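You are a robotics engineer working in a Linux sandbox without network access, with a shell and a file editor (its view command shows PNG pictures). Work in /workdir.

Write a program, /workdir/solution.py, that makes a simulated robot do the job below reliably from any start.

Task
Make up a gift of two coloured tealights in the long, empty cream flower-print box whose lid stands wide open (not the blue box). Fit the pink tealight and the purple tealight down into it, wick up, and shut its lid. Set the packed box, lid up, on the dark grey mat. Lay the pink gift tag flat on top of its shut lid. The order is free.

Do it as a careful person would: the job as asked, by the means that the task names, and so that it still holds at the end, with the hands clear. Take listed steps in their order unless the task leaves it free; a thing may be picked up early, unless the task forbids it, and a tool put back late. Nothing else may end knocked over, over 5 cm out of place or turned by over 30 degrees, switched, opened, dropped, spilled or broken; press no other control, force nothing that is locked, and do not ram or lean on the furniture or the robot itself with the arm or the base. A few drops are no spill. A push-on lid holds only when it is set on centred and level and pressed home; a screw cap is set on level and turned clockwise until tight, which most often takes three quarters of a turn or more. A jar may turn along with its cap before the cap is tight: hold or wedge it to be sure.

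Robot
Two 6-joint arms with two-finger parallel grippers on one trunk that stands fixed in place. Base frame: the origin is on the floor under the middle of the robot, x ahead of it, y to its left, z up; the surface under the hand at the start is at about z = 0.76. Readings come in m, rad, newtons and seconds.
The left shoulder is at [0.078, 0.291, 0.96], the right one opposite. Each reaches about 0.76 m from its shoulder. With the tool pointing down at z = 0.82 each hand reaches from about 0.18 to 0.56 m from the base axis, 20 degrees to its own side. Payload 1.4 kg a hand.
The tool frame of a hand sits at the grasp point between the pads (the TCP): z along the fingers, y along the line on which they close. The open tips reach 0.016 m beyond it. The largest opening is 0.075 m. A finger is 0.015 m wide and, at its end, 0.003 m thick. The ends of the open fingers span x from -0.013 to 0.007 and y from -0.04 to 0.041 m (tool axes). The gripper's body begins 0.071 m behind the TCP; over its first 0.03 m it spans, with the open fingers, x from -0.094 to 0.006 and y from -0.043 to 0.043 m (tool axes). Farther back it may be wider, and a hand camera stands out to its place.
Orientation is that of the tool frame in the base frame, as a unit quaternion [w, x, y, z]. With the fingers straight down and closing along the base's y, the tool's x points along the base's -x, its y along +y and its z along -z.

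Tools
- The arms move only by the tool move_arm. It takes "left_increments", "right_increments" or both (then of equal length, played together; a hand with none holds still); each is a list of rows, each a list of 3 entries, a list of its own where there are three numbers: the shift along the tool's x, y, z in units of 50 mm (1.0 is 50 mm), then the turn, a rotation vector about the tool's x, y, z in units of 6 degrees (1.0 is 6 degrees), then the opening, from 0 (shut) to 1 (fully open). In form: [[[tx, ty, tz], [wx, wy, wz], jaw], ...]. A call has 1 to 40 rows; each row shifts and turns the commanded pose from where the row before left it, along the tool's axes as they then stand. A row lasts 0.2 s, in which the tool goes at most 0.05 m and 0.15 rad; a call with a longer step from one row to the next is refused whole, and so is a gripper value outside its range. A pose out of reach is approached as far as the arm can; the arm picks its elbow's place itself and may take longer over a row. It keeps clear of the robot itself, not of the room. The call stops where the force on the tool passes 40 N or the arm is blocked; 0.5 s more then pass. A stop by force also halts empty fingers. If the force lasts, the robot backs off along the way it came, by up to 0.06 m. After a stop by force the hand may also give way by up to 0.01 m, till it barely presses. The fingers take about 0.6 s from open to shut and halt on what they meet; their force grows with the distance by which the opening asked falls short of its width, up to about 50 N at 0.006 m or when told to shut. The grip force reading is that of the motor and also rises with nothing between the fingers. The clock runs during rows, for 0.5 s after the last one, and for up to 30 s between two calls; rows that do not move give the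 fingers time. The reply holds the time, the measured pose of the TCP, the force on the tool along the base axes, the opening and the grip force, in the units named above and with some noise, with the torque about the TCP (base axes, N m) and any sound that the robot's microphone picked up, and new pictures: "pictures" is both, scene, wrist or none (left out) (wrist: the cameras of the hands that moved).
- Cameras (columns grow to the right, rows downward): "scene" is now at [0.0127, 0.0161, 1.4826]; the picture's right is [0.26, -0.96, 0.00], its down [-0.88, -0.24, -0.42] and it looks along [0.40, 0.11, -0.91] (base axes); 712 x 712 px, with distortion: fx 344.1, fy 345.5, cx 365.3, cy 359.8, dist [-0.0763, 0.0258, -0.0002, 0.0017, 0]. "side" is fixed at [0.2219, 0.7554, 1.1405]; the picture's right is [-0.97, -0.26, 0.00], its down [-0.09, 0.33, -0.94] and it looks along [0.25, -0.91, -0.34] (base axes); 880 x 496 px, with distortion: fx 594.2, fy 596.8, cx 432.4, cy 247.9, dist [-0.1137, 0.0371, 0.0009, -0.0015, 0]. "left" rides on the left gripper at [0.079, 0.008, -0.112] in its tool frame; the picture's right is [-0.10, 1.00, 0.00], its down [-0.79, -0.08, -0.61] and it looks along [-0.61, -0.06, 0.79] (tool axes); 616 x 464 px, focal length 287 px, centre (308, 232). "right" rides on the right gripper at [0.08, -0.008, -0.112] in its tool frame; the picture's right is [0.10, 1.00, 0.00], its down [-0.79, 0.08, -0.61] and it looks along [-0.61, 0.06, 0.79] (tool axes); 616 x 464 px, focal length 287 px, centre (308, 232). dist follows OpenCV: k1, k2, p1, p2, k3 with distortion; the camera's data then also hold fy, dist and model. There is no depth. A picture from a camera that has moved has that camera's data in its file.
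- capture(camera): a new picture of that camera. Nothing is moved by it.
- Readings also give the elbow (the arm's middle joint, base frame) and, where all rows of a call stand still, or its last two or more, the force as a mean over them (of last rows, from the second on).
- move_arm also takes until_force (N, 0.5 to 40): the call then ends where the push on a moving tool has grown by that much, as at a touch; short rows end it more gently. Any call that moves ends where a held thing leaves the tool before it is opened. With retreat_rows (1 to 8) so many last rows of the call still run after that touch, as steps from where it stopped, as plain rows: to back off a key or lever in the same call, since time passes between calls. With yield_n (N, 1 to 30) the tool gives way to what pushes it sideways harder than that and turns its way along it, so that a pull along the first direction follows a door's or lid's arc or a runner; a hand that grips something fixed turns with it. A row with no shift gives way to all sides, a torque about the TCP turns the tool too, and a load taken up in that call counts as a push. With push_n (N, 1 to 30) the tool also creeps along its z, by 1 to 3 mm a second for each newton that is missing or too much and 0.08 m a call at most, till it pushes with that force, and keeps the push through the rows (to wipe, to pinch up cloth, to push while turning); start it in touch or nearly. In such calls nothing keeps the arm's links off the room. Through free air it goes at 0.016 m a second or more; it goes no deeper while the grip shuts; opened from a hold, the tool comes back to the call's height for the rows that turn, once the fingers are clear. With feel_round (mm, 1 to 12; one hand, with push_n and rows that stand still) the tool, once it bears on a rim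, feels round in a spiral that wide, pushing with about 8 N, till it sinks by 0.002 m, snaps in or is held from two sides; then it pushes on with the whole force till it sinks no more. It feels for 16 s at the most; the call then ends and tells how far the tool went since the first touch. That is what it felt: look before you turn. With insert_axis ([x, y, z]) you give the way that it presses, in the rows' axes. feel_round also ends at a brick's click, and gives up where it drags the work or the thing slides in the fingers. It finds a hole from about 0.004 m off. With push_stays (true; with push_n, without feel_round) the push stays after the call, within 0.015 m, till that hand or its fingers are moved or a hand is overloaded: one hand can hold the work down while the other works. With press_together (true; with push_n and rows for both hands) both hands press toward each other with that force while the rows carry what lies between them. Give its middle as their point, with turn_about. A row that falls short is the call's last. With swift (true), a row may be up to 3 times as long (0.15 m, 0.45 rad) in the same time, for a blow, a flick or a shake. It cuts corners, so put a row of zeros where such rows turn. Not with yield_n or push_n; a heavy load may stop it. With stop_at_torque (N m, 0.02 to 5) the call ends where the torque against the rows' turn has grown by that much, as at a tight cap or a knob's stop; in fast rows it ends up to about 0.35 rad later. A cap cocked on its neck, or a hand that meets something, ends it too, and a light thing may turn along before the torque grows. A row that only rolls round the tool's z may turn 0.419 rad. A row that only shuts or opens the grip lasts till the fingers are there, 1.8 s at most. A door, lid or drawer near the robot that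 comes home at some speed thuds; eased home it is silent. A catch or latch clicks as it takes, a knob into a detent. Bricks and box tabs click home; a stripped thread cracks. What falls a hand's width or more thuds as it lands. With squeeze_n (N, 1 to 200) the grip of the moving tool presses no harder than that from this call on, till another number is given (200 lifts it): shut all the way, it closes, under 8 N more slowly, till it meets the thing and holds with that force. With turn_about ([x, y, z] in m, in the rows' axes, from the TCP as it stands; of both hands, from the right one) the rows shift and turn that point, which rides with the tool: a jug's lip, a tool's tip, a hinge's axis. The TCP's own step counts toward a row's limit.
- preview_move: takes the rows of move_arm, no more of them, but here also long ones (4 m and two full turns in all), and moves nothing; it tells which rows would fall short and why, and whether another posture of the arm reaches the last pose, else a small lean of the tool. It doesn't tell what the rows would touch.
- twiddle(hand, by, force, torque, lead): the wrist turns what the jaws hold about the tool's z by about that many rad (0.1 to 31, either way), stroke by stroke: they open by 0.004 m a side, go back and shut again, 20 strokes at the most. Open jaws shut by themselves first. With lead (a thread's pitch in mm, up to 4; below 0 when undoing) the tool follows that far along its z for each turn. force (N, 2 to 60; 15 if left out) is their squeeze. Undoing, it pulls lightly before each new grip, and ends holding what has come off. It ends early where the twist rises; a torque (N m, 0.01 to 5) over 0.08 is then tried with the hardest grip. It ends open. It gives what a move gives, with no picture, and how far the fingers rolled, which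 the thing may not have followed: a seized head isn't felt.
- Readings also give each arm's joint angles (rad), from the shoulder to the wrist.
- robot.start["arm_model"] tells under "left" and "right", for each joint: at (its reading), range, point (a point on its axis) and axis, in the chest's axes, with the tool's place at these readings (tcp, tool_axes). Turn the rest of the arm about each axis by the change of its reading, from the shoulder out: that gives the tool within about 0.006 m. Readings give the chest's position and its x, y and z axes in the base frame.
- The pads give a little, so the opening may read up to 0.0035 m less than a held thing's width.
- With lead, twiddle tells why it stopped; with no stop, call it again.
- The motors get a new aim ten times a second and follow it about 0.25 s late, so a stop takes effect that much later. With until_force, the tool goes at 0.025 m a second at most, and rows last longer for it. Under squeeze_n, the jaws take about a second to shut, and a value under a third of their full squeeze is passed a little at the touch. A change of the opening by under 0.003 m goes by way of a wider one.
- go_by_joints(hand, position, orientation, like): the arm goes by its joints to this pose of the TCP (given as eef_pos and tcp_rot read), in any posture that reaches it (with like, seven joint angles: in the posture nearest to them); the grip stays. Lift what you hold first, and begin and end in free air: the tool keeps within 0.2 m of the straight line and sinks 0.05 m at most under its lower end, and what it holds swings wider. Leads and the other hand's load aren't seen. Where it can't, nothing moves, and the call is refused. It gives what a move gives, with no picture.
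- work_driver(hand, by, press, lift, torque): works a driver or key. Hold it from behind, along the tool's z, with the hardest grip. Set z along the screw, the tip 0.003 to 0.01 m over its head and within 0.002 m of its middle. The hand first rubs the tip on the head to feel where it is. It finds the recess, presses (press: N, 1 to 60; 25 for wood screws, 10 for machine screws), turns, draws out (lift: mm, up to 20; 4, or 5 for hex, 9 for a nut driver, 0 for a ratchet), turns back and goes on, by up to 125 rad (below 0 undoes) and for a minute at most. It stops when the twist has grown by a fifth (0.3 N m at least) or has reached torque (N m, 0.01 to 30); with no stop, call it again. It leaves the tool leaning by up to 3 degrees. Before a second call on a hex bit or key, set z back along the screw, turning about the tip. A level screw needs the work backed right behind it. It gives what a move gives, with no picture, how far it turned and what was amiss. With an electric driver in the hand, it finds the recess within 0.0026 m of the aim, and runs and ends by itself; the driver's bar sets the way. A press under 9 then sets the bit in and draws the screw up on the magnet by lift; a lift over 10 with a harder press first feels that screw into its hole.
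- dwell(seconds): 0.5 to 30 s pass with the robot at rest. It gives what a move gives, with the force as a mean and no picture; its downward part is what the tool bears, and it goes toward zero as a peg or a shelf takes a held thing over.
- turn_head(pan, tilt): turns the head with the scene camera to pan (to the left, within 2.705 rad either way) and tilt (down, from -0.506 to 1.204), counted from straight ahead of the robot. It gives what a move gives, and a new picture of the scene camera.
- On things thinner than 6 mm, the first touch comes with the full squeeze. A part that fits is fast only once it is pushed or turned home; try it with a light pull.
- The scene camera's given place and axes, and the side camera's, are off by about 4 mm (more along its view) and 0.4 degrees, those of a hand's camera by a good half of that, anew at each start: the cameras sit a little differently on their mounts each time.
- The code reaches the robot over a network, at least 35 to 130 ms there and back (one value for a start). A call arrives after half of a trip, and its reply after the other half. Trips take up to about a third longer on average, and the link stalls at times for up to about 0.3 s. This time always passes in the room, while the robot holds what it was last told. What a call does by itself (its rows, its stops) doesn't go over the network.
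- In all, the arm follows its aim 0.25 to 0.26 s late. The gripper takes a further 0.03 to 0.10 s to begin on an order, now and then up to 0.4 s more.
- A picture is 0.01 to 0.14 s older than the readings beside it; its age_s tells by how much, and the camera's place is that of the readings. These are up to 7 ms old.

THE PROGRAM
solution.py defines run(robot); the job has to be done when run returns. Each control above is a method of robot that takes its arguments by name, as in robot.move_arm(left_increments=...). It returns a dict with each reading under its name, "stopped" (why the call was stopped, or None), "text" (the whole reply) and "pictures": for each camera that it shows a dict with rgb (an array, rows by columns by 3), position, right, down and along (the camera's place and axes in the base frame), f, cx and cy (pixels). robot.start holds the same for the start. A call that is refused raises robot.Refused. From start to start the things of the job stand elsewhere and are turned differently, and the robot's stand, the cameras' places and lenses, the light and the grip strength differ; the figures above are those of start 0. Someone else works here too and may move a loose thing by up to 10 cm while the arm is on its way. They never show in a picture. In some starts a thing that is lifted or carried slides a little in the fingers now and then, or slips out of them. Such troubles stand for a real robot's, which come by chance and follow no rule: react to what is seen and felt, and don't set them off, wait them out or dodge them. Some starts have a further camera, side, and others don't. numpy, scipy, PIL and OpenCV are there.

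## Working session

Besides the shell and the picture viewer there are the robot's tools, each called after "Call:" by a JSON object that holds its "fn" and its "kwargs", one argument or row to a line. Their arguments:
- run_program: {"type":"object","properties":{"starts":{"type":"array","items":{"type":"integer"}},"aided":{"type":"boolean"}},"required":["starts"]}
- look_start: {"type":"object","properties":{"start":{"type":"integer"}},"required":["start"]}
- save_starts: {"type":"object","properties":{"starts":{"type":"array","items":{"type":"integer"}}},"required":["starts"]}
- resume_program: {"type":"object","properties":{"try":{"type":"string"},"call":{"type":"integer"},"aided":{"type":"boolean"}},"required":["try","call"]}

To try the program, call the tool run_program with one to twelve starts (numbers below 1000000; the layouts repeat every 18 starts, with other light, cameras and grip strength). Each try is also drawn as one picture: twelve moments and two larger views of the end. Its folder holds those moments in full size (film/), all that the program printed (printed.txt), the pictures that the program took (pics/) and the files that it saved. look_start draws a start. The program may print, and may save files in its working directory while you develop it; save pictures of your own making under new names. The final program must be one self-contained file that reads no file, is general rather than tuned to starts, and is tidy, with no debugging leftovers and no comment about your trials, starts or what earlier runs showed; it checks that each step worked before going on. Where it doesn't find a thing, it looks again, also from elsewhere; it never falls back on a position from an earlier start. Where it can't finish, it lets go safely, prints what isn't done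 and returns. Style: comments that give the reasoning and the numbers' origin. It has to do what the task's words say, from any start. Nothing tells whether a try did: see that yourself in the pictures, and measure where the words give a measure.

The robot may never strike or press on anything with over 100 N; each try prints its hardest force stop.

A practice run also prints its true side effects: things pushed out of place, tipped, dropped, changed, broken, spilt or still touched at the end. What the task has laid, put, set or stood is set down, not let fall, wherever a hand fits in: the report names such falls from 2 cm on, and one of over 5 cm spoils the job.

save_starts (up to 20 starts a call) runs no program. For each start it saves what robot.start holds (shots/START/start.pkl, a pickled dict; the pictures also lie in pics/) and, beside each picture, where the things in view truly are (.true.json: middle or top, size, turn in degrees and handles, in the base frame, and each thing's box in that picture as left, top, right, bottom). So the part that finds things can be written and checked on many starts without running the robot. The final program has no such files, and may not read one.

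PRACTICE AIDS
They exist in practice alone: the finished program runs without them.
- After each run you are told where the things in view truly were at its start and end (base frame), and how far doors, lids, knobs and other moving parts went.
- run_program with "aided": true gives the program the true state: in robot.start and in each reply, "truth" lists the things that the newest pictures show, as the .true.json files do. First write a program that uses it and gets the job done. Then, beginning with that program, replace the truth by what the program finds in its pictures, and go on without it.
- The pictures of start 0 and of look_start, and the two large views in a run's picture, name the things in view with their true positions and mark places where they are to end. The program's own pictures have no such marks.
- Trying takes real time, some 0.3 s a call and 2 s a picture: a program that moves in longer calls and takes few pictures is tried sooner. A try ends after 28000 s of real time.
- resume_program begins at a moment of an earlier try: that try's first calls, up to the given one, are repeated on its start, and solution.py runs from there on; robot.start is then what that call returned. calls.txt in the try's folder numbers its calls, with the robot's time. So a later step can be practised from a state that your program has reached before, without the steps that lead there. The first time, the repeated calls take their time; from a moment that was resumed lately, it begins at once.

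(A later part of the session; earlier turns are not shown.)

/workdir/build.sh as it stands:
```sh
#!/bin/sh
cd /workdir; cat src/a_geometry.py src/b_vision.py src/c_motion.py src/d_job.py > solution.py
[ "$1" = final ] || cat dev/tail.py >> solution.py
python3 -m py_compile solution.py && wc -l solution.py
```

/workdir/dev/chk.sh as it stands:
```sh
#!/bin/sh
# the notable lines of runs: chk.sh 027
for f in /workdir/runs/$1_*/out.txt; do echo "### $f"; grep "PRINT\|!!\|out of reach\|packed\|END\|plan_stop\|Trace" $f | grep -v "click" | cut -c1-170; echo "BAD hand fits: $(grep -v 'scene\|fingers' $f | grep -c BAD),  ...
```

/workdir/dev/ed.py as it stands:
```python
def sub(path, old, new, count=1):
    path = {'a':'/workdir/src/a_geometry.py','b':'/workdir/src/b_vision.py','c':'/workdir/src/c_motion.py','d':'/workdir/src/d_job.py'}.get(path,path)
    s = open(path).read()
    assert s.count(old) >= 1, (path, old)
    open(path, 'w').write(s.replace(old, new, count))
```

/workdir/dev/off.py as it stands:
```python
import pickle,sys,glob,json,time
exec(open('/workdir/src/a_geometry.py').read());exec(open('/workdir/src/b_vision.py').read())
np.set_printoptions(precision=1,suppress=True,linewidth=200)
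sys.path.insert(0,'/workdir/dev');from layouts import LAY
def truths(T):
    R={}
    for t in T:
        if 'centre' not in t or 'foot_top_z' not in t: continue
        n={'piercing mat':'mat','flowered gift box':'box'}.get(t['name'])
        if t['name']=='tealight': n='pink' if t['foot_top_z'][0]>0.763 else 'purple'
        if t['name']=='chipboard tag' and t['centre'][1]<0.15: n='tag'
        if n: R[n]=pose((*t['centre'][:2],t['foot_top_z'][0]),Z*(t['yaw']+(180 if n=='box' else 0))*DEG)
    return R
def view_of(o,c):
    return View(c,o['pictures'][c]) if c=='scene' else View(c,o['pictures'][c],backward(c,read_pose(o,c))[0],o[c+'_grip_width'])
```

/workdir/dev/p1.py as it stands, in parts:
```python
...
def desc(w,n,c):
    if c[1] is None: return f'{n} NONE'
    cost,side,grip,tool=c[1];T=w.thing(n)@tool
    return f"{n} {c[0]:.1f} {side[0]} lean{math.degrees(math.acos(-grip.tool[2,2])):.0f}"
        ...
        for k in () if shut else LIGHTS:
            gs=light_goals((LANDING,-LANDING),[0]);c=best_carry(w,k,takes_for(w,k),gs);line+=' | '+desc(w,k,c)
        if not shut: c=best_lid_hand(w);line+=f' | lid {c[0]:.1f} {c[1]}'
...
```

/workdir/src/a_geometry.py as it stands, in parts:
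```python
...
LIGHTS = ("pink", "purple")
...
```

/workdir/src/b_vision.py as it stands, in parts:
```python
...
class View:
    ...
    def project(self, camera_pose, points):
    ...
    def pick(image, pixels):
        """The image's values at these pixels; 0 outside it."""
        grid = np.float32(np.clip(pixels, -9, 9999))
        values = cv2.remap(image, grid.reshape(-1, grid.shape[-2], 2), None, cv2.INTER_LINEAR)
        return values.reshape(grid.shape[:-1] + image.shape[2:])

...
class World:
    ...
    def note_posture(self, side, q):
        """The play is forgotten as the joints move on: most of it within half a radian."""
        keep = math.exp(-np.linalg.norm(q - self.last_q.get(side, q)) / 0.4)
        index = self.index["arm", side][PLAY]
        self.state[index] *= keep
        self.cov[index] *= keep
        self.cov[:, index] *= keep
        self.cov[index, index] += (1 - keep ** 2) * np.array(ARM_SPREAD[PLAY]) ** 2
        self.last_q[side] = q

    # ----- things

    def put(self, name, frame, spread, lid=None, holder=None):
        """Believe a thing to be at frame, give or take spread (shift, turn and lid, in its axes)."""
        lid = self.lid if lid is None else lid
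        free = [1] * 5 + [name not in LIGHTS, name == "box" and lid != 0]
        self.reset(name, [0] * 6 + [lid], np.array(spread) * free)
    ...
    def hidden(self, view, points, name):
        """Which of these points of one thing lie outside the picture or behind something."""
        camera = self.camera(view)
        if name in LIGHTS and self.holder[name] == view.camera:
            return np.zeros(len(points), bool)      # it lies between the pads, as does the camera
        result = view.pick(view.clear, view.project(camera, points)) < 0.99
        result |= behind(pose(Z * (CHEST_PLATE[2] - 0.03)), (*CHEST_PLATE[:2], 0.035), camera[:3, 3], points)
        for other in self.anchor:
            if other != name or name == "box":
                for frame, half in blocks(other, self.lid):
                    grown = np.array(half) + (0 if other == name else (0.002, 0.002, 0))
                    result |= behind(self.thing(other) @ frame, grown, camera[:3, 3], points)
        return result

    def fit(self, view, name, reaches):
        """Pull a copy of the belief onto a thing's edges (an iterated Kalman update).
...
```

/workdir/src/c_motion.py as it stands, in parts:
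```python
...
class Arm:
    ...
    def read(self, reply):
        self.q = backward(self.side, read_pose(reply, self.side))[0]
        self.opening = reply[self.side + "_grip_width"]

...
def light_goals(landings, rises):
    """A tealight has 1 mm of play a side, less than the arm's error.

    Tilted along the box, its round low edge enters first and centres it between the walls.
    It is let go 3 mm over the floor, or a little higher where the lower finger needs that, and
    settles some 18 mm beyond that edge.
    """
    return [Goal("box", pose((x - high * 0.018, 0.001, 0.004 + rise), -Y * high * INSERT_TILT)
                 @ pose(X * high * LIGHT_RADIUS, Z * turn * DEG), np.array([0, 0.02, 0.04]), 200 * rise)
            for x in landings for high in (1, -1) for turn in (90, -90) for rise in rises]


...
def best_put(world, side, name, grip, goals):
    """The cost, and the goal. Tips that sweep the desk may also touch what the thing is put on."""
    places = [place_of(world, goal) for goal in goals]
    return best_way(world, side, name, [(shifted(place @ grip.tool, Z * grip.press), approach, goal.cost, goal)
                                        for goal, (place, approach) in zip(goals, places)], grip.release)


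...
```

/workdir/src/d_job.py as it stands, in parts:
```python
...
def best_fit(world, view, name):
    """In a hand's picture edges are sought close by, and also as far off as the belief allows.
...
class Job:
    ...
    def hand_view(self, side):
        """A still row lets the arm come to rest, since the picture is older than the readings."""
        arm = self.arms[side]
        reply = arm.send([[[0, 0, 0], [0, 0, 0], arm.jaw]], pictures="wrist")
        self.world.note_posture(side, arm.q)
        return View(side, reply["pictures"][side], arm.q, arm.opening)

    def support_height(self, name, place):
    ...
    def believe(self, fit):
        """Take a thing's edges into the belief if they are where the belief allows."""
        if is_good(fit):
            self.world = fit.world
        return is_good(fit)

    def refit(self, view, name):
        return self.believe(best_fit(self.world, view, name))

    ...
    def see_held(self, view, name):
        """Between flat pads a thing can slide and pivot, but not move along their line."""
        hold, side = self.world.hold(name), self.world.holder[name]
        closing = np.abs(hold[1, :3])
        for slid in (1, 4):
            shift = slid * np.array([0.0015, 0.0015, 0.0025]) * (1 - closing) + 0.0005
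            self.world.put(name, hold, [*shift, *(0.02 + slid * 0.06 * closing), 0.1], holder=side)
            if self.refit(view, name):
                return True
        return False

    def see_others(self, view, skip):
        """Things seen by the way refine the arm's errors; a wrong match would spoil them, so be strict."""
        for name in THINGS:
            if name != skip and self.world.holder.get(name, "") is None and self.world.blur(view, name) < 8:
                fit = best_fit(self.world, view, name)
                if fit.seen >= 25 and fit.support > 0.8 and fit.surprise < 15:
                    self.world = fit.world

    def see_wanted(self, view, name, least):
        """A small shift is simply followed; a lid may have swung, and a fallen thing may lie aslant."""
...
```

View /workdir/v/m1.png

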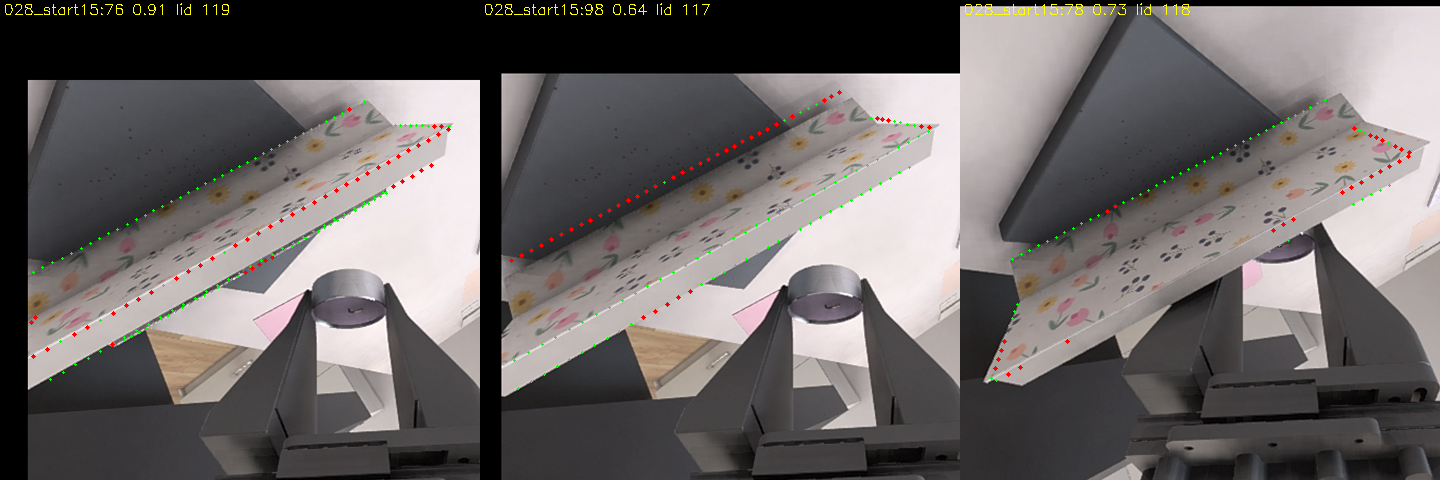

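View /workdir/v/m2.png

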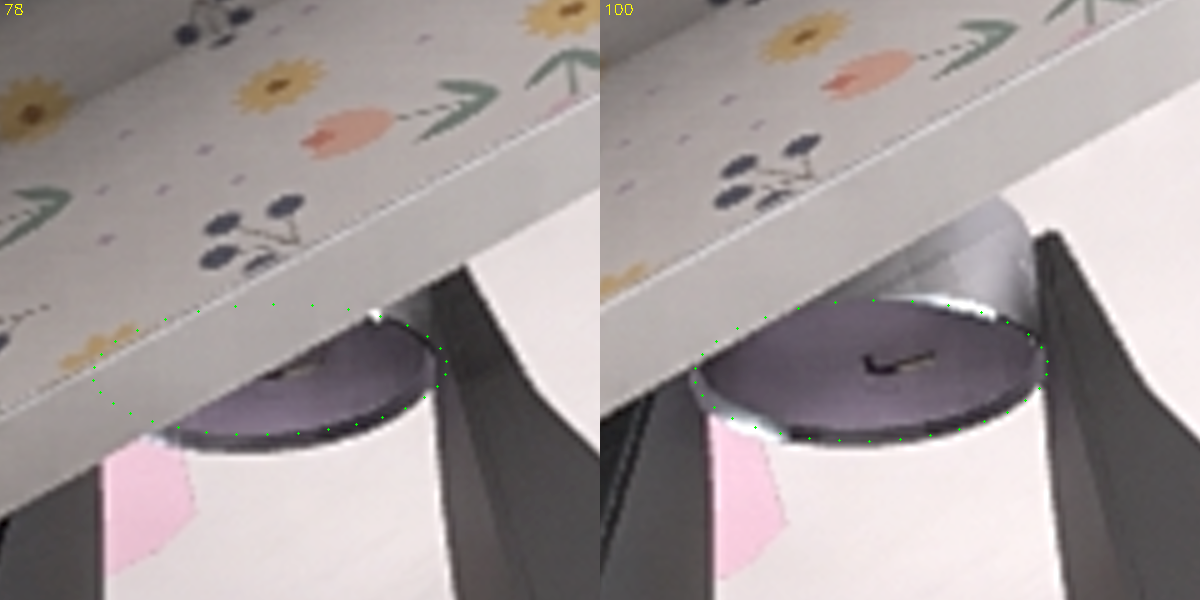

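```bash
cd /workdir && cat > /tmp/e2.py <<'EOF'
exec(open('/workdir/dev/ed.py').read())
sub('b', """        if name in LIGHTS and self.holder[name] == view.camera:
            return np.zeros(len(points), bool)      # it lies between the pads, as does the camera
        result = view.pick(view.clear, view.project(camera, points)) < 0.99
""", """        result = view.pick(view.clear, view.project(camera, points)) < 0.99
        if name in LIGHTS and self.holder[name] == view.camera:
            result[:] = False       # it lies between the pads, as does the camera
""")
sub('b', """        self.last_q[side] = q

""", """        self.last_q[side] = q

    def let_lid_swing(self):
        \"\"\"An open lid sways by some degrees at the lightest touch.\"\"\"
        index = self.index["box"][6]
        self.cov[index, index] += 0.04 ** 2 * (self.lid != 0)

""")
sub('d', """        self.world.note_posture(side, arm.q)
        return View""", """        self.world.note_posture(side, arm.q)
        self.world.let_lid_swing()
        return View""")
sub('d', """            if self.refit(view, name):
                return True
        return False
""", """            fit = best_fit(self.world, view, name)
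            if self.believe(fit) or fit.seen < 10:      # wholly hidden, it is taken to sit as before
                return True
        return False
""")
sub('c', """    settles some 18 mm beyond that edge.
    \"\"\"
""", """    settles some 18 mm beyond that edge. Turned by +90 degrees, the hand has its camera behind
    the lid, which then hides the opening.
    \"\"\"
""")
sub('c', """np.array([0, 0.02, 0.04]), 200 * rise)
""", """np.array([0, 0.02, 0.04]),
                 200 * rise + 2 * (turn > 0))
""")
EOF
python3 /tmp/e2.py && ./build.sh && python3 - <<'EOF'
s=open('/workdir/dev/p1.py').read()
s=s.replace("line+=' | '+desc(w,k,c)","line+=' | '+desc(w,k,c)+(' BEHIND' if c[1] and best_put(w,c[1][1],k,c[1][2],gs)[1].cost>1.9 else '')")
open('/workdir/dev/p1.py','w').write(s)
EOF
python3 dev/p1.py
```

```text
1645 solution.py
0 goals 24 box 7.3 l lean15 yaw 180 off 0 rest 6.3 | pink 1.2 r lean20 | purple 1.5 l lean15 | lid 0.2 left | tag 3.0 r lean0 2.6s
1 goals 24 box 8.5 l lean15 yaw 180 off 0 rest 7.6 | pink 1.4 r lean25 | purple 1.4 l lean15 | lid 0.3 left | tag NONE 2.5s
2 goals 70 box 5.4 l lean20 yaw 135 off 0 rest 4.6 | pink 1.5 r lean20 | purple 1.2 l lean15 | lid 0.4 left | tag 1.2 r lean0 6.2s
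3 goals 19 box 6.0 l lean15 yaw 150 off 18 rest 5.3 | pink 1.3 r lean15 | purple 1.5 l lean15 | lid 0.4 left | tag 0.8 r lean0 1.9s
4 goals 24 box 4.6 l lean15 yaw 135 off 0 rest 3.8 | pink 1.0 r lean15 | purple 1.2 l lean15 | lid 0.3 left | tag 1.0 r lean0 2.8s
5 goals 18 box 5.0 l lean20 yaw 135 off 0 rest 4.1 | pink 1.2 r lean15 | purple 1.4 l lean15 | lid 0.3 left | tag 1.0 l lean0 2.0s
6 goals 24 box 5.1 l lean20 yaw 135 off 0 rest 4.2 | pink 1.2 r lean20 | purple 1.2 l lean15 | lid 0.3 left | tag 0.9 r lean0 2.2s
7 goals 24 box 5.0 l lean15 yaw 135 off 0 rest 4.3 | pink 1.2 r lean20 | purple 1.2 l lean15 | lid 0.3 left | tag 1.3 r lean0 2.3s
8 goals 0 box NONE 0.3s
8 goals 14 box 5.8 l lean0 yaw 105 off 18 rest 3.4 | tag 2.5 l lean0 0.9s
9 goals 24 box 5.6 r lean25 yaw 30 off 0 rest 4.0 | pink 1.4 r lean20 | purple 1.0 l lean15 | lid 0.3 right | tag 0.9 r lean0 2.2s
10 goals 24 box 5.3 l lean15 yaw 135 off 0 rest 4.2 | pink 1.2 r lean15 | purple 1.8 l lean25 | lid 0.3 left | tag 0.8 r lean0 2.0s
11 goals 23 box 4.5 l lean15 yaw 150 off 0 rest 3.8 | pink 1.3 r lean20 | purple 1.2 l lean15 | lid 0.3 left | tag 0.8 l lean0 2.9s
12 goals 24 box 5.1 l lean20 yaw 150 off 0 rest 4.1 | pink 1.2 r lean20 | purple 1.5 l lean25 | lid 0.2 left | tag 0.9 l lean0 1.9s
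13 goals 24 box 5.4 l lean35 yaw 135 off 0 rest 3.8 | pink 1.2 r lean20 | purple 1.1 l lean15 | lid 0.3 left | tag 0.8 r lean0 2.1s
14 goals 24 box 6.9 l lean15 yaw 150 off 0 rest 5.8 | pink 1.3 r lean25 | purple 1.0 l lean15 | lid 0.2 left | tag 3.0 l lean10 2.5s
15 goals 24 box 6.3 l lean15 yaw 135 off 0 rest 5.2 | pink 1.3 r lean20 | purple 2.2 l lean30 | lid 0.3 left | tag 1.3 r lean0 2.1s
16 goals 40 box 5.7 l lean15 yaw 150 off 9 rest 4.9 | pink 1.3 r lean15 | purple 1.3 l lean15 | lid 0.4 left | tag 1.4 r lean0 3.6s
17 goals 24 box 4.6 r lean20 yaw 45 off 0 rest 3.6 | pink 1.1 r lean15 | purple 1.3 l lean20 | lid 0.2 right | tag 0.8 r lean0 2.3s
```

Call:
{"fn": "run_program", "kwargs": {
  "starts": [29,31,32,35,33,26],
  "aided": true
}}

```text
start 29: the program ran to its end; ended at 313 s after 117 calls; force stops 0; side effects: none; picture: runs/029_start29/film.png
truly, at the start (base frame, m): tealight middle [0.515, -0.069, 0.772], turned 41.0 degrees; flowered gift box top [0.485, 0.055, 0.766], turned 99.0 degrees; tealight middle [0.415, 0.28, 0.767], turned 1.0 degrees; flowered gift box lid middle [0.455, 0.05, 0.805], turned to 120.2 degrees (shut 0.0, open 135.0); flowered gift box middle [0.485, 0.055, 0.774], turned 99.0 degrees; piercing mat top [0.279, 0.166, 0.769], turned -136.0 degrees; chipboard tag middle [0.281, 0.011, 0.761], turned -32.0 degrees; piercing mat middle [0.279, 0.166, 0.764], turned -132.0 degrees; peach paper sheet middle [0.495, -0.4, 0.76], its own corners [[0.417, -0.298, 0.761], [0.425, -0.508, 0.76], [0.573, -0.502, 0.76], [0.565, -0.293, 0.76]], 100% lying open; powdered tag middle [0.455, -0.625, 0.761], turned -85.0 degrees; ribbon middle [0.55, 0.137, 0.771], its own corners [[0.52, 0.152, 0.776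], [0.52, 0.152, 0.767], [0.531, 0.107, 0.767], [0.53, 0.107, 0.776]], 13% lying open; peach ribbon spool middle [0.552, 0.137, 0.771], turned -90.0 degrees; rubber stamp middle [0.63, -0.44, 0.773], turned -80.0 degrees; chipboard tag middle [0.465, 0.4, 0.761], turned -82.0 degrees; glue stick middle [0.64, -0.53, 0.808], turned -90.0 degrees; ink pad lid middle [0.64, -0.34, 0.773], turned -90.0 degrees
truly, at the end (base frame, m): tealight middle [0.251, 0.181, 0.777], turned 71.0 degrees; flowered gift box top [0.279, 0.166, 0.77], turned -29.0 degrees; tealight middle [0.309, 0.149, 0.777], turned 106.0 degrees; flowered gift box lid middle [0.278, 0.164, 0.788], turned to -0.0 degrees (shut 0.0, open 135.0); flowered gift box middle [0.279, 0.166, 0.778], turned -29.0 degrees; piercing mat top [0.279, 0.166, 0.769], turned -136.0 degrees; chipboard tag middle [0.274, 0.17, 0.79], turned -29.0 degrees; powdered tag middle [0.455, -0.625, 0.761], turned -85.0 degrees; chipboard tag middle [0.465, 0.4, 0.761], turned -82.0 degrees; score board middle [0.5, 0.604, 0.767], turned -90.0 degrees; peach paper sheet middle [0.495, -0.4, 0.76], its own corners [[0.417, -0.298, 0.761], [0.425, -0.508, 0.76], [0.573, -0.502, 0.76], [0.565, -0.293, 0.76]], 100% lying open; heat tile middle [0.5, -0.76, 0.763], turned -90.0 degrees
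truly, parts that move: flowered gift box lid turns from 0 (shut) to 135 (open) degrees: 120.2 at the start, -0 to 131.4 on the way, -0 at the end; green gift box lid turns from 0 (shut) to 135 (open) degrees: -0 at the start, -0 to -0 on the way, -0 at the end
The gift is made up.

start 31: the program ran to its end; ended at 312 s after 115 calls; force stops 0; side effects: none; picture: runs/029_start31/film.png
truly, at the start (base frame, m): tealight middle [0.559, -0.169, 0.772], turned -171.0 degrees; flowered gift box top [0.585, -0.045, 0.766], turned 99.0 degrees; tealight middle [0.488, 0.176, 0.767], turned -36.0 degrees; flowered gift box lid middle [0.555, -0.05, 0.805], turned to 120.2 degrees (shut 0.0, open 135.0); flowered gift box middle [0.585, -0.045, 0.774], turned 99.0 degrees; piercing mat top [0.318, 0.025, 0.769], turned -168.0 degrees; chipboard tag middle [0.286, -0.159, 0.761], turned 110.0 degrees; piercing mat middle [0.318, 0.025, 0.764], turned -164.0 degrees; bone folder middle [0.629, -0.207, 0.768], turned -148.0 degrees; ball stylus middle [0.659, -0.232, 0.77], turned -164.0 degrees; chipboard tag middle [0.565, 0.3, 0.761], turned -82.0 degrees; ribbon middle [0.65, 0.037, 0.771], its own corners [[0.62, 0.052, 0.776], [0.62, 0.052, 0.767], [0.631, 0.007, 0.767], [0.63, 0.007, 0.776]], 13% lying open; peach ribbon spool middle [0.652, 0.037, 0.771], turned -90.0 degrees; grid pad middle [0.67, -0.098, 0.762], turned -90.0 degrees; paper piercer middle [0.682, -0.066, 0.77], turned -64.0 degrees; tape runner middle [0.735, -0.278, 0.773], turned 6.0 degrees
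truly, at the end (base frame, m): tealight middle [0.339, 0.001, 0.777], turned -145.0 degrees; flowered gift box top [0.317, 0.022, 0.77], turned -46.0 degrees; tealight middle [0.29, 0.05, 0.777], turned 38.0 degrees; flowered gift box lid middle [0.315, 0.021, 0.788], turned to -0.0 degrees (shut 0.0, open 135.0); flowered gift box middle [0.317, 0.022, 0.778], turned -46.0 degrees; piercing mat top [0.318, 0.025, 0.769], turned -168.0 degrees; chipboard tag middle [0.318, 0.022, 0.79], turned 135.0 degrees
truly, parts that move: flowered gift box lid turns from 0 (shut) to 135 (open) degrees: 120.2 at the start, -0 to 129 on the way, -0 at the end
The gift is made up.

start 32: the program ran to its end; ended at 318 s after 118 calls; force stops 0; side effects: none; picture: runs/029_start32/film.png
truly, at the start (base frame, m): tealight middle [0.529, -0.073, 0.772], turned 167.0 degrees; flowered gift box top [0.535, 0.055, 0.766], turned 99.0 degrees; tealight middle [0.453, 0.317, 0.767], turned 124.0 degrees; flowered gift box lid middle [0.505, 0.05, 0.805], turned to 120.2 degrees (shut 0.0, open 135.0); flowered gift box middle [0.535, 0.055, 0.774], turned 99.0 degrees; piercing mat top [0.342, 0.151, 0.769], turned 117.0 degrees; chipboard tag middle [0.411, -0.086, 0.761], turned 82.0 degrees; piercing mat middle [0.342, 0.151, 0.764], turned 121.0 degrees; peach paper sheet middle [0.545, -0.4, 0.76], its own corners [[0.467, -0.298, 0.761], [0.475, -0.508, 0.76], [0.623, -0.502, 0.76], [0.615, -0.293, 0.76]], 100% lying open; chipboard tag middle [0.515, 0.4, 0.761], turned -82.0 degrees; powdered tag middle [0.505, -0.625, 0.761], turned -85.0 degrees; ribbon middle [0.6, 0.137, 0.771], its own corners [[0.57, 0.152, 0.776], [0.57, 0.152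, 0.767], [0.581, 0.107, 0.767], [0.58, 0.107, 0.776]], 13% lying open; peach ribbon spool middle [0.602, 0.137, 0.771], turned -90.0 degrees; chipboard tag middle [0.59, 0.41, 0.761], turned -96.0 degrees; paper piercer middle [0.632, 0.034, 0.77], turned -64.0 degrees; grid pad middle [0.62, 0.002, 0.762], turned -90.0 degrees
truly, at the end (base frame, m): tealight middle [0.313, 0.169, 0.777], turned -158.0 degrees; flowered gift box top [0.341, 0.154, 0.77], turned -30.0 degrees; tealight middle [0.368, 0.139, 0.777], turned -177.0 degrees; flowered gift box lid middle [0.34, 0.151, 0.788], turned to -0.0 degrees (shut 0.0, open 135.0); flowered gift box middle [0.341, 0.154, 0.778], turned -30.0 degrees; piercing mat top [0.342, 0.151, 0.769], turned 117.0 degrees; chipboard tag middle [0.337, 0.157, 0.79], turned 150.0 degrees; powdered tag middle [0.505, -0.625, 0.761], turned -85.0 degrees; chipboard tag middle [0.515, 0.4, 0.761], turned -82.0 degrees; score board middle [0.55, 0.604, 0.767], turned -90.0 degrees
truly, parts that move: flowered gift box lid turns from 0 (shut) to 135 (open) degrees: 120.2 at the start, -0 to 130.5 on the way, -0 at the end
The gift is made up.

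start 35: the program ran to its end; ended at 309 s after 117 calls; force stops 0; side effects: none; picture: runs/029_start35/film.png
truly, at the start (base frame, m): tealight middle [0.497, -0.159, 0.772], turned -180.0 degrees; flowered gift box top [0.535, -0.045, 0.766], turned 99.0 degrees; tealight middle [0.582, 0.187, 0.767], turned -4.0 degrees; flowered gift box lid middle [0.505, -0.05, 0.805], turned to 120.2 degrees (shut 0.0, open 135.0); flowered gift box middle [0.535, -0.045, 0.774], turned 99.0 degrees; piercing mat top [0.327, -0.085, 0.769], turned -18.0 degrees; chipboard tag middle [0.356, -0.209, 0.761], turned 38.0 degrees; piercing mat middle [0.327, -0.085, 0.764], turned -14.0 degrees; bone folder middle [0.579, -0.207, 0.768], turned -148.0 degrees; ball stylus middle [0.609, -0.232, 0.77], turned -164.0 degrees; grid pad middle [0.62, -0.098, 0.762], turned -90.0 degrees; paper piercer middle [0.632, -0.066, 0.77], turned -64.0 degrees; ribbon middle [0.6, 0.037, 0.771], its own corners [[0.57, 0.052, 0.776], [0.57, 0.052, 0.767], [0.581, 0.007, 0.767], [0.58, 0.007, 0.776]], 13% lying open; peach ribbon spool middle [0.602, 0.037, 0.771], turned -90.0 degrees; tape runner middle [0.685, -0.278, 0.773], turned 6.0 degrees; finished gift middle [0.696, -0.142, 0.782], turned -132.0 degrees
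truly, at the end (base frame, m): tealight middle [0.348, -0.063, 0.777], turned 106.0 degrees; flowered gift box top [0.325, -0.086, 0.77], turned -134.0 degrees; tealight middle [0.302, -0.111, 0.777], turned -33.0 degrees; flowered gift box lid middle [0.323, -0.085, 0.788], turned to -0.0 degrees (shut 0.0, open 135.0); flowered gift box middle [0.325, -0.086, 0.778], turned -134.0 degrees; piercing mat top [0.327, -0.085, 0.769], turned -18.0 degrees; chipboard tag middle [0.325, -0.085, 0.79], turned 46.0 degrees; score board middle [0.55, 0.504, 0.767], turned -90.0 degrees; powdered tag middle [0.505, -0.725, 0.761], turned -85.0 degrees
truly, parts that move: flowered gift box lid turns from 0 (shut) to 135 (open) degrees: 120.2 at the start, -0 to 133.4 on the way, -0 at the end
The gift is made up.

start 33: the program ran to its end; ended at 340 s after 118 calls; force stops 0; side effects: none; picture: runs/029_start33/film.png
truly, at the start (base frame, m): tealight middle [0.537, -0.075, 0.772], turned 9.0 degrees; flowered gift box top [0.509, 0.052, 0.766], turned 78.0 degrees; tealight middle [0.644, 0.338, 0.767], turned 102.0 degrees; flowered gift box lid middle [0.479, 0.059, 0.805], turned to 120.9 degrees (shut 0.0, open 135.0); flowered gift box middle [0.509, 0.052, 0.774], turned 78.0 degrees; piercing mat top [0.297, 0.127, 0.769], turned -79.0 degrees; chipboard tag middle [0.243, -0.029, 0.761], turned -109.0 degrees; piercing mat middle [0.297, 0.127, 0.764], turned -75.0 degrees; peach paper sheet middle [0.545, -0.4, 0.76], its own corners [[0.467, -0.298, 0.761], [0.475, -0.508, 0.76], [0.623, -0.502, 0.76], [0.615, -0.292, 0.76]], 100% lying open; ribbon middle [0.6, 0.137, 0.771], its own corners [[0.57, 0.152, 0.776], [0.57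, 0.152, 0.767], [0.581, 0.107, 0.767], [0.58, 0.107, 0.776]], 13% lying open; chipboard tag middle [0.515, 0.4, 0.761], turned -82.0 degrees; peach ribbon spool middle [0.602, 0.137, 0.771], turned -90.0 degrees; powdered tag middle [0.505, -0.625, 0.761], turned -85.0 degrees; chipboard tag middle [0.59, 0.41, 0.761], turned -96.0 degrees; paper piercer middle [0.632, 0.034, 0.77], turned -64.0 degrees; grid pad middle [0.62, 0.002, 0.762], turned -90.0 degrees
truly, at the end (base frame, m): tealight middle [0.271, 0.151, 0.777], turned 24.0 degrees; flowered gift box top [0.294, 0.128, 0.77], turned -45.0 degrees; tealight middle [0.318, 0.105, 0.777], turned 148.0 degrees; flowered gift box lid middle [0.293, 0.126, 0.788], turned to -0.0 degrees (shut 0.0, open 135.0); flowered gift box middle [0.294, 0.128, 0.778], turned -45.0 degrees; piercing mat top [0.297, 0.127, 0.769], turned -79.0 degrees; chipboard tag middle [0.295, 0.129, 0.79], turned 135.0 degrees; powdered tag middle [0.505, -0.625, 0.761], turned -85.0 degrees
truly, parts that move: flowered gift box lid turns from 0 (shut) to 135 (open) degrees: 120.9 at the start, -0 to 124.5 on the way, -0 at the end; green gift box lid turns from 0 (shut) to 135 (open) degrees: -0 at the start, -0 to -0 on the way, -0 at the end; punch lever turns from 0 (shut) to 20 (open) degrees: -0 at the start, -0 to -0 on the way, -0 at the end
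Looking afresh: the tag is not where it was
The gift is made up.

start 26: the program ran to its end; ended at 649 s after 237 calls; force stops 0; side effects: none; picture: runs/029_start26/film.png
truly, at the start (base frame, m): tealight middle [0.449, 0.194, 0.772], turned -36.0 degrees; flowered gift box top [0.375, 0.311, 0.766], turned 144.0 degrees; tealight middle [0.249, 0.53, 0.767], turned 150.0 degrees; flowered gift box lid middle [0.357, 0.287, 0.805], turned to 120.2 degrees (shut 0.0, open 135.0); flowered gift box middle [0.375, 0.311, 0.774], turned 144.0 degrees; piercing mat top [0.201, 0.124, 0.769], turned 57.0 degrees; chipboard tag middle [0.302, -0.046, 0.761], turned -17.0 degrees; ribbon middle [0.363, 0.415, 0.771], its own corners [[0.331, 0.404, 0.776], [0.331, 0.404, 0.767], [0.37, 0.38, 0.767], [0.37, 0.38, 0.776]], 13% lying open; peach ribbon spool middle [0.364, 0.417, 0.771], turned -45.0 degrees; piercing mat middle [0.201, 0.124, 0.764], turned 61.0 degrees; paper piercer middle [0.458, 0.365, 0.77], turned -19.0 degrees; grid pad middle [0.472, 0.334, 0.762], turned -45.0 degrees; bead pot lid middle [0.355, 0.578, 0.784], turned -45.0 degrees; bead pot middle [0.357, 0.58, 0.773], turned -45.0 degrees; bone folder middle [0.52, 0.228, 0.768], turned -103.0 degrees; finished gift middle [0.558, 0.357, 0.782], turned -87.0 degrees
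truly, at the end (base frame, m): tealight middle [0.225, 0.099, 0.777], turned -165.0 degrees; flowered gift box top [0.218, 0.127, 0.77], turned 105.0 degrees; tealight middle [0.206, 0.166, 0.777], turned -80.0 degrees; flowered gift box lid middle [0.22, 0.127, 0.788], turned to -0.0 degrees (shut 0.0, open 135.0); flowered gift box middle [0.218, 0.127, 0.778], turned 105.0 degrees; piercing mat top [0.201, 0.124, 0.769], turned 57.0 degrees; chipboard tag middle [0.22, 0.112, 0.79], turned -74.0 degrees; chipboard tag middle [0.117, 0.541, 0.761], turned -37.0 degrees; chipboard tag middle [0.163, 0.601, 0.761], turned -51.0 degrees; bead pot lid middle [0.355, 0.578, 0.784], turned -45.0 degrees; chipboard tag middle [0.148, 0.757, 0.761], turned -49.0 degrees; bead pot middle [0.357, 0.58, 0.773], turned -45.0 degrees; score board middle [-0.003, 0.71, 0.767], turned -45.0 degrees; peach ribbon spool middle [0.364, 0.417, 0.771], turned -45.0 degrees; ribbon middle [0.363, 0.415, 0.771], its own corners [[0.331, 0.404, 0.776], [0.331, 0.404, 0.767], [0.37, 0.38, 0.767], [0.37, 0.38, 0.776]], 13% lying open; punch lever middle [0.388, 0.791, 0.834], turned to -0.0 degrees (shut 0.0, open 20.0)
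truly, parts that move: flowered gift box lid turns from 0 (shut) to 135 (open) degrees: 120.2 at the start, -0 to 132.9 on the way, -0 at the end; punch lever turns from 0 (shut) to 20 (open) degrees: -0 at the start, -0 to -0 on the way, -0 at the end
Looking afresh: the pink is not where it was
Looking afresh: the box is not where it was
Looking afresh: the box is not where it was
Looking afresh: the box is not where it was
Looking afresh: the box is not where it was
The gift is made up.
```

```bash
cd /workdir; dev/chk.sh 029 | grep -v packed; awk '/== shut_lid/{p=1} p' runs/029_start26/out.txt | grep -v "search\|scene tag\|scene mat\| line \|fingers" | cut -c1-160 | head -70; grep -B4 "PRINT Look" runs/029_start33/out.txt | cut -c1-160
```

```text
### /workdir/runs/029_start26/out.txt
PRINT Looking afresh: the pink is not where it was
PRINT Looking afresh: the box is not where it was
PRINT Looking afresh: the box is not where it was
PRINT Looking afresh: the box is not where it was
PRINT Looking afresh: the box is not where it was
PRINT The gift is made up.
END t=649 cpu=33
BAD hand fits: 13, max force 9.30269
### /workdir/runs/029_start29/out.txt
PRINT The gift is made up.
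END t=314 cpu=22
BAD hand fits: 5, max force 10.5778
### /workdir/runs/029_start31/out.txt
PRINT The gift is made up.
END t=312 cpu=18
BAD hand fits: 3, max force 10.9677
### /workdir/runs/029_start32/out.txt
PRINT The gift is made up.
END t=318 cpu=19
BAD hand fits: 3, max force 15.5942
### /workdir/runs/029_start33/out.txt
PRINT Looking afresh: the tag is not where it was
PRINT The gift is made up.
END t=340 cpu=19
BAD hand fits: 4, max force 11.2521
### /workdir/runs/029_start35/out.txt
PRINT The gift is made up.
END t=309 cpu=20
BAD hand fits: 2, max force 12.5415
== shut_lid [] call 91 t=247
      fit 93 left tag 0.91/44 s6 d [ 0.1  0.1 -0. ] at [307.  -43.9 760.6] tilt 0.3 yaw 162.7 truth-est [-5.  -2.1 -0.6] tilt 0
      fit 93 left box 0.90/124 s10 d [ 0.2  0.4 -0. ] at [396.2  76.3 759.6] tilt 0.1 yaw -28.6 lid 132 truth-est [-5.2 -1.3  0.4] tilt 0
   !! 96 click None
   TEXT 96 heard: click
      fit 98 left box 0.77/120 s3 d [ 0.9  0.1 -0.5] at [397.1  76.3 759.1] tilt 0.2 yaw -28.7 lid 0 truth-est [-5.1 -1.3  0.9] tilt 0
== survey [] call 98 t=265
      fit 100 scene box 0.90/100 s0 d [-0.1  0.7 -0. ] at [397.   77.1 759.1] tilt 0.0 yaw -28.7 lid 0 truth-est [-5.  -2.1  0.9] tilt 0
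== set_box [] call 100 t=272
== take left box lean 15 at [55.9  0.  22.5] call 100
      fit 102 left tag 1.00/15 s3 d [ 0.1  0.1 -0. ] at [306.8 -44.5 760.6] tilt 0.3 yaw 162.6 truth-est [-4.8 -1.5 -0.6] tilt 0
      fit 102 left box 0.82/55 s2 d [ 0.3  0.1 -0.3] at [397.3  77.2 758.8] tilt 0.0 yaw -28.5 lid 0 truth-est [-5.3 -2.2  1.2] tilt 0
      fit 104 left tag 1.00/10 s4 d [ 0.2 -0.  -0.1] at [306.9 -44.5 760.6] tilt 0.3 yaw 162.6 truth-est [-4.9 -1.5 -0.6] tilt 0
      fit 104 left box 0.97/61 s8 d [ 0.3 -0.1 -0.1] at [397.6  77.1 758.7] tilt 0.1 yaw -28.4 lid 0 truth-est [-5.6 -2.1  1.3] tilt 0
   108 grip (0,) -> 0.0384 moved [ 0.7 -0.1 -1.6] f [-1.4, 0.6, 1.0]
      fit 110 left box 1.00/32 s3 d [ 0.2 -1.   0. ] at [399.5  75.8 789.9] tilt 1.2 yaw -28.2 lid 0 truth-est [-6.5 -0.8  1.1] tilt 0
      fit 110 left tag 1.00/11 s0 d [-0.  -0.   0.1] at [306.6 -44.5 760.7] tilt 0.3 yaw 162.6 truth-est [-4.6 -1.5 -0.7] tilt 0
== put left box call 110
      fit 112 left box 0.97/32 s0 d [ 0.3 -0.   1.1] at [245.1 127.  799. ] tilt 0.1 yaw -75.0 lid 0 truth-est [-6.1 -1.  -1. ] tilt 1
      fit 112 left mat 0.85/27 s0 d [ 0. -0.  0.] at [205.8 126.5 760.2] tilt 0.0 yaw 61.1 truth-est [-4.8 -2.5 -0.2] tilt 0
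      fit 114 left box 0.97/33 s1 d [ 0.2 -1.3  0.4] at [224.7 125.1 779.6] tilt 1.2 yaw -75.8 lid 0 truth-est [-5.7 -0.1 -0.6] tilt 1
      fit 114 left mat 0.81/31 s1 d [0. 0. 0.] at [205.8 126.6 760.2] tilt 0.0 yaw 61.1 truth-est [-4.8 -2.6 -0.2] tilt 0
== release ['left'] call 116 t=304
   117 grip (0.056,) -> 0.0556 moved [-0.2  0.  -0.1] f [-0.5, -0.3, 2.6]
== survey [] call 118 t=307
      fit 120 scene box 0.82/100 s1 d [-1.6  1.6 -0. ] at [222.6 128.3 769.2] tilt 0.0 yaw -75.0 lid 0 truth-est [-4.6 -1.3 -0.2] tilt 0
      fit 120 scene box 0.25/100 s0 d [-1.5  1.9 -0.1] at [225.8 142.1 768.9] tilt 0.2 yaw -72.8 lid 0 truth-est [ -7.8 -15.1   0.1] tilt 0 BAD
      fit 120 scene box 0.47/100 s0 d [-3.3  2.2 -0.2] at [227.  130.5 768.8] tilt 0.1 yaw -80.2 lid 0 truth-est [-9.  -3.5  0.2] tilt 0 BAD
      fit 120 scene box 0.73/100 s0 d [-1.9  3.3  0.2] at [217.9 146.6 769.2] tilt 0.4 yaw -75.1 lid 0 truth-est [  0.1 -19.6  -0.2] tilt 0
      fit 120 scene box 0.83/100 s0 d [-1.7  2.2 -0. ] at [222.6 128.9 769. ] tilt 0.4 yaw -75.0 lid 0 truth-est [-4.6 -1.9  0. ] tilt 0
== lay_tag [] call 120 t=315
== take left tag lean 0 at [18.  0. 16.] call 120
      fit 122 left tag 0.95/44 s3 d [0.  0.1 0.1] at [306.8 -44.5 760.8] tilt 0.3 yaw 162.6 truth-est [-4.8 -1.5 -0.8] tilt 0
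      fit 124 left tag 1.00/42 s4 d [0.  0.  0.1] at [306.8 -44.4 760.8] tilt 0.4 yaw 162.7 truth-est [-4.8 -1.6 -0.8] tilt 0
   128 grip (0,) -> 0.0496 moved [0.2 1.2 0.2] f [1.4, -2.3, 2.8]
      fit 130 left tag 1.00/31 s0 d [ 0.1 -0.   1.2] at [305.8 -43.3 792.3] tilt 0.9 yaw -17.1 truth-est [-4.8 -1.7 -2.3] tilt 0
== put left tag call 130
      fit 132 left tag 1.00/30 s2 d [-0.5 -0.   1.5] at [228.2 112.1 828.2] tilt 1.5 yaw -75.6 truth-est [-5.2 -3.1 -4.2] tilt 1
      fit 132 left mat 0.71/34 s1 d [0.1 0.  0.1] at [206.1 126.5 760.3] tilt 0.0 yaw 61.2 truth-est [-5.1 -2.5 -0.3] tilt 0
PRINT Looking afresh: the box is not where it was
   133 grip (0,) -> 0.0496 moved [0. 0. 0.] f [2.3, -2.4, 0.2]
== release ['left'] call 136 t=360
   137 grip (0.062,) -> 0.0623 moved [-0.   2.5  0.2] f [0.6, 0.2, 3.8]
== survey [] call 138 t=363
      fit 141 scene box 0.85/100 s0 d [-0.1  0.2 -0. ] at [222.6 128.6 769.2] tilt 0.0 yaw -75.0 lid 0 truth-est [-4.6 -1.6 -0.2] tilt 0
== lay_tag [] call 141 t=377
== take left tag lean 0 at [18.  0. 16.] call 141
      fit 143 left tag 1.00/44 s2 d [0.  0.1 0.2] at [309.7 -22.7 761. ] tilt 0.1 yaw -176.2 truth-est [-5.7 -2.3 -1. ] tilt 0
      fit 145 left tag 1.00/43 s1 d [0.  0.  0.1] at [309.7 -22.7 761.1] tilt 0.1 yaw -176.1 truth-est [-5.7 -2.3 -1.1] tilt 0
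   149 grip (0,) -> 0.0493 moved [ 0.1 -0.1  0. ] f [0.1, 0.1, 3.6]
      fit 151 left tag 1.00/28 s0 d [-1.1 -0.2  0.5] at [308.  -21.6 793. ] tilt 0.5 yaw 3.9 truth-est [-5.  -2.4 -2. ] tilt 0
== put left tag call 151
      fit 153 left tag 1.00/30 s1 d [-0.  -0.5  1.4] at [227.6 113.2 827.4] tilt 1.7 yaw -75.4 truth-est [-5.6 -3.2 -3.4] tilt 0
      fit 153 left mat 0.78/36 s0 d [ 0.  -0.   0.1] at [206.1 126.7 760.3] tilt 0.0 yaw 61.3 truth-est [-5.1 -2.7 -0.3] tilt 0
PRINT Looking afresh: the box is not where it was
   154 grip (0,) -> 0.0493 moved [-0.1 -0.   0. ] f [2.8, -2.2, -0.7]
== release ['left'] call 157 t=417
   158 grip (0.062,) -> 0.0622 moved [ 1.4 -4.3  0.2] f [-0.8, -0.4, 2.8]
== survey [] call 159 t=421
      fit 162 scene box 0.84/100 s0 d [ 0. -0. -0.] at [222.7 128.7 769.2] tilt 0.0 yaw -75.0 lid 0 truth-est [-4.7 -1.7 -0.2] tilt 0
      fit 162 scene box 0.26/100 s0 d [-1.2  1.5 -0.1] at [226.  142.2 768.9] tilt 0.2 yaw -73.1 lid 0 truth-est [ -8.  -15.2   0.1] tilt 0 BAD
      fit 162 scene box 0.85/100 s0 d [-7.3  0.1 -0.2] at [222.9 128.9 768.8] tilt 0.4 yaw -75.1 lid 0 truth-est [-4.9 -1.9  0.2] tilt 0
      fit 162 scene box 0.00/140 s0 d [0. 0. 0.] at [347.1 261.6 762.5] tilt 0.0 yaw -45.1 lid 0 truth-est [-129.1 -134.6    6.5] tilt 0 BAD
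      fit 162 scene box 0.85/100 s0 d [ 0.2  0.2 -0.2] at [222.8 128.9 768.8] tilt 0.4 yaw -75.1 lid 0 truth-est [-4.8 -1.9  0.2] tilt 0
== lay_tag [] call 162 t=434
== take left tag lean 0 at [18.  0. 16.] call 162
      fit 164 left tag 1.00/44 s1 d [0.1 0.1 0. ] at [310.4 -26.3 761.1] tilt 0.0 yaw -176.3 truth-est [-4.4 -1.7 -1.1] tilt 0
      fit 166 left tag 1.00/43 s0 d [-0.1  0.   0.1] at [310.3 -26.3 761.2] tilt 0.0 yaw -176.4 truth-est [-4.3 -1.7 -1.2] tilt 0
   170 grip (0,) -> 0.0494 moved [ 0.7 -1.3 -0.3] f [1.3, -0.9, 2.9]
      fit 172 left tag 1.00/29 s1 d [-1.3 -0.3  0.1] at [309.4 -26.6 793.3] tilt 0.4 yaw 3.0 truth-est [-4.4 -2.4 -2.3] tilt 0
      fit 95 right box 1.00/14 s0 d [-0.  -0.  -0.1] at [296.8 127.2 769.1] tilt 0.0 yaw 134.5 lid 0 truth-est [-2.8  0.8 -0.1] tilt 0
      fit 95 right tag 0.00/44 s0 d [0. 0. 0.] at [244.4 -29.5 760.9] tilt 0.7 yaw 70.6 truth-est [ 28.6 -61.5  -0.9] tilt 0 BAD
      fit 95 right tag 0.27/44 s40 d [-19.3   0.7   0.1] at [225.1 -28.8 761. ] tilt 0.0 yaw 88.4 truth-est [ 47.9 -62.2  -1. ] tilt 0 BAD
      fit 95 right tag 0.36/44 s26 d [-18.5  -0.2   2.5] at [225.9 -29.7 763.4] tilt 11.3 yaw 88.6 truth-est [ 47.1 -61.3  -3.4] tilt 0 BAD
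PRINT Looking afresh: the tag is not where it was
```

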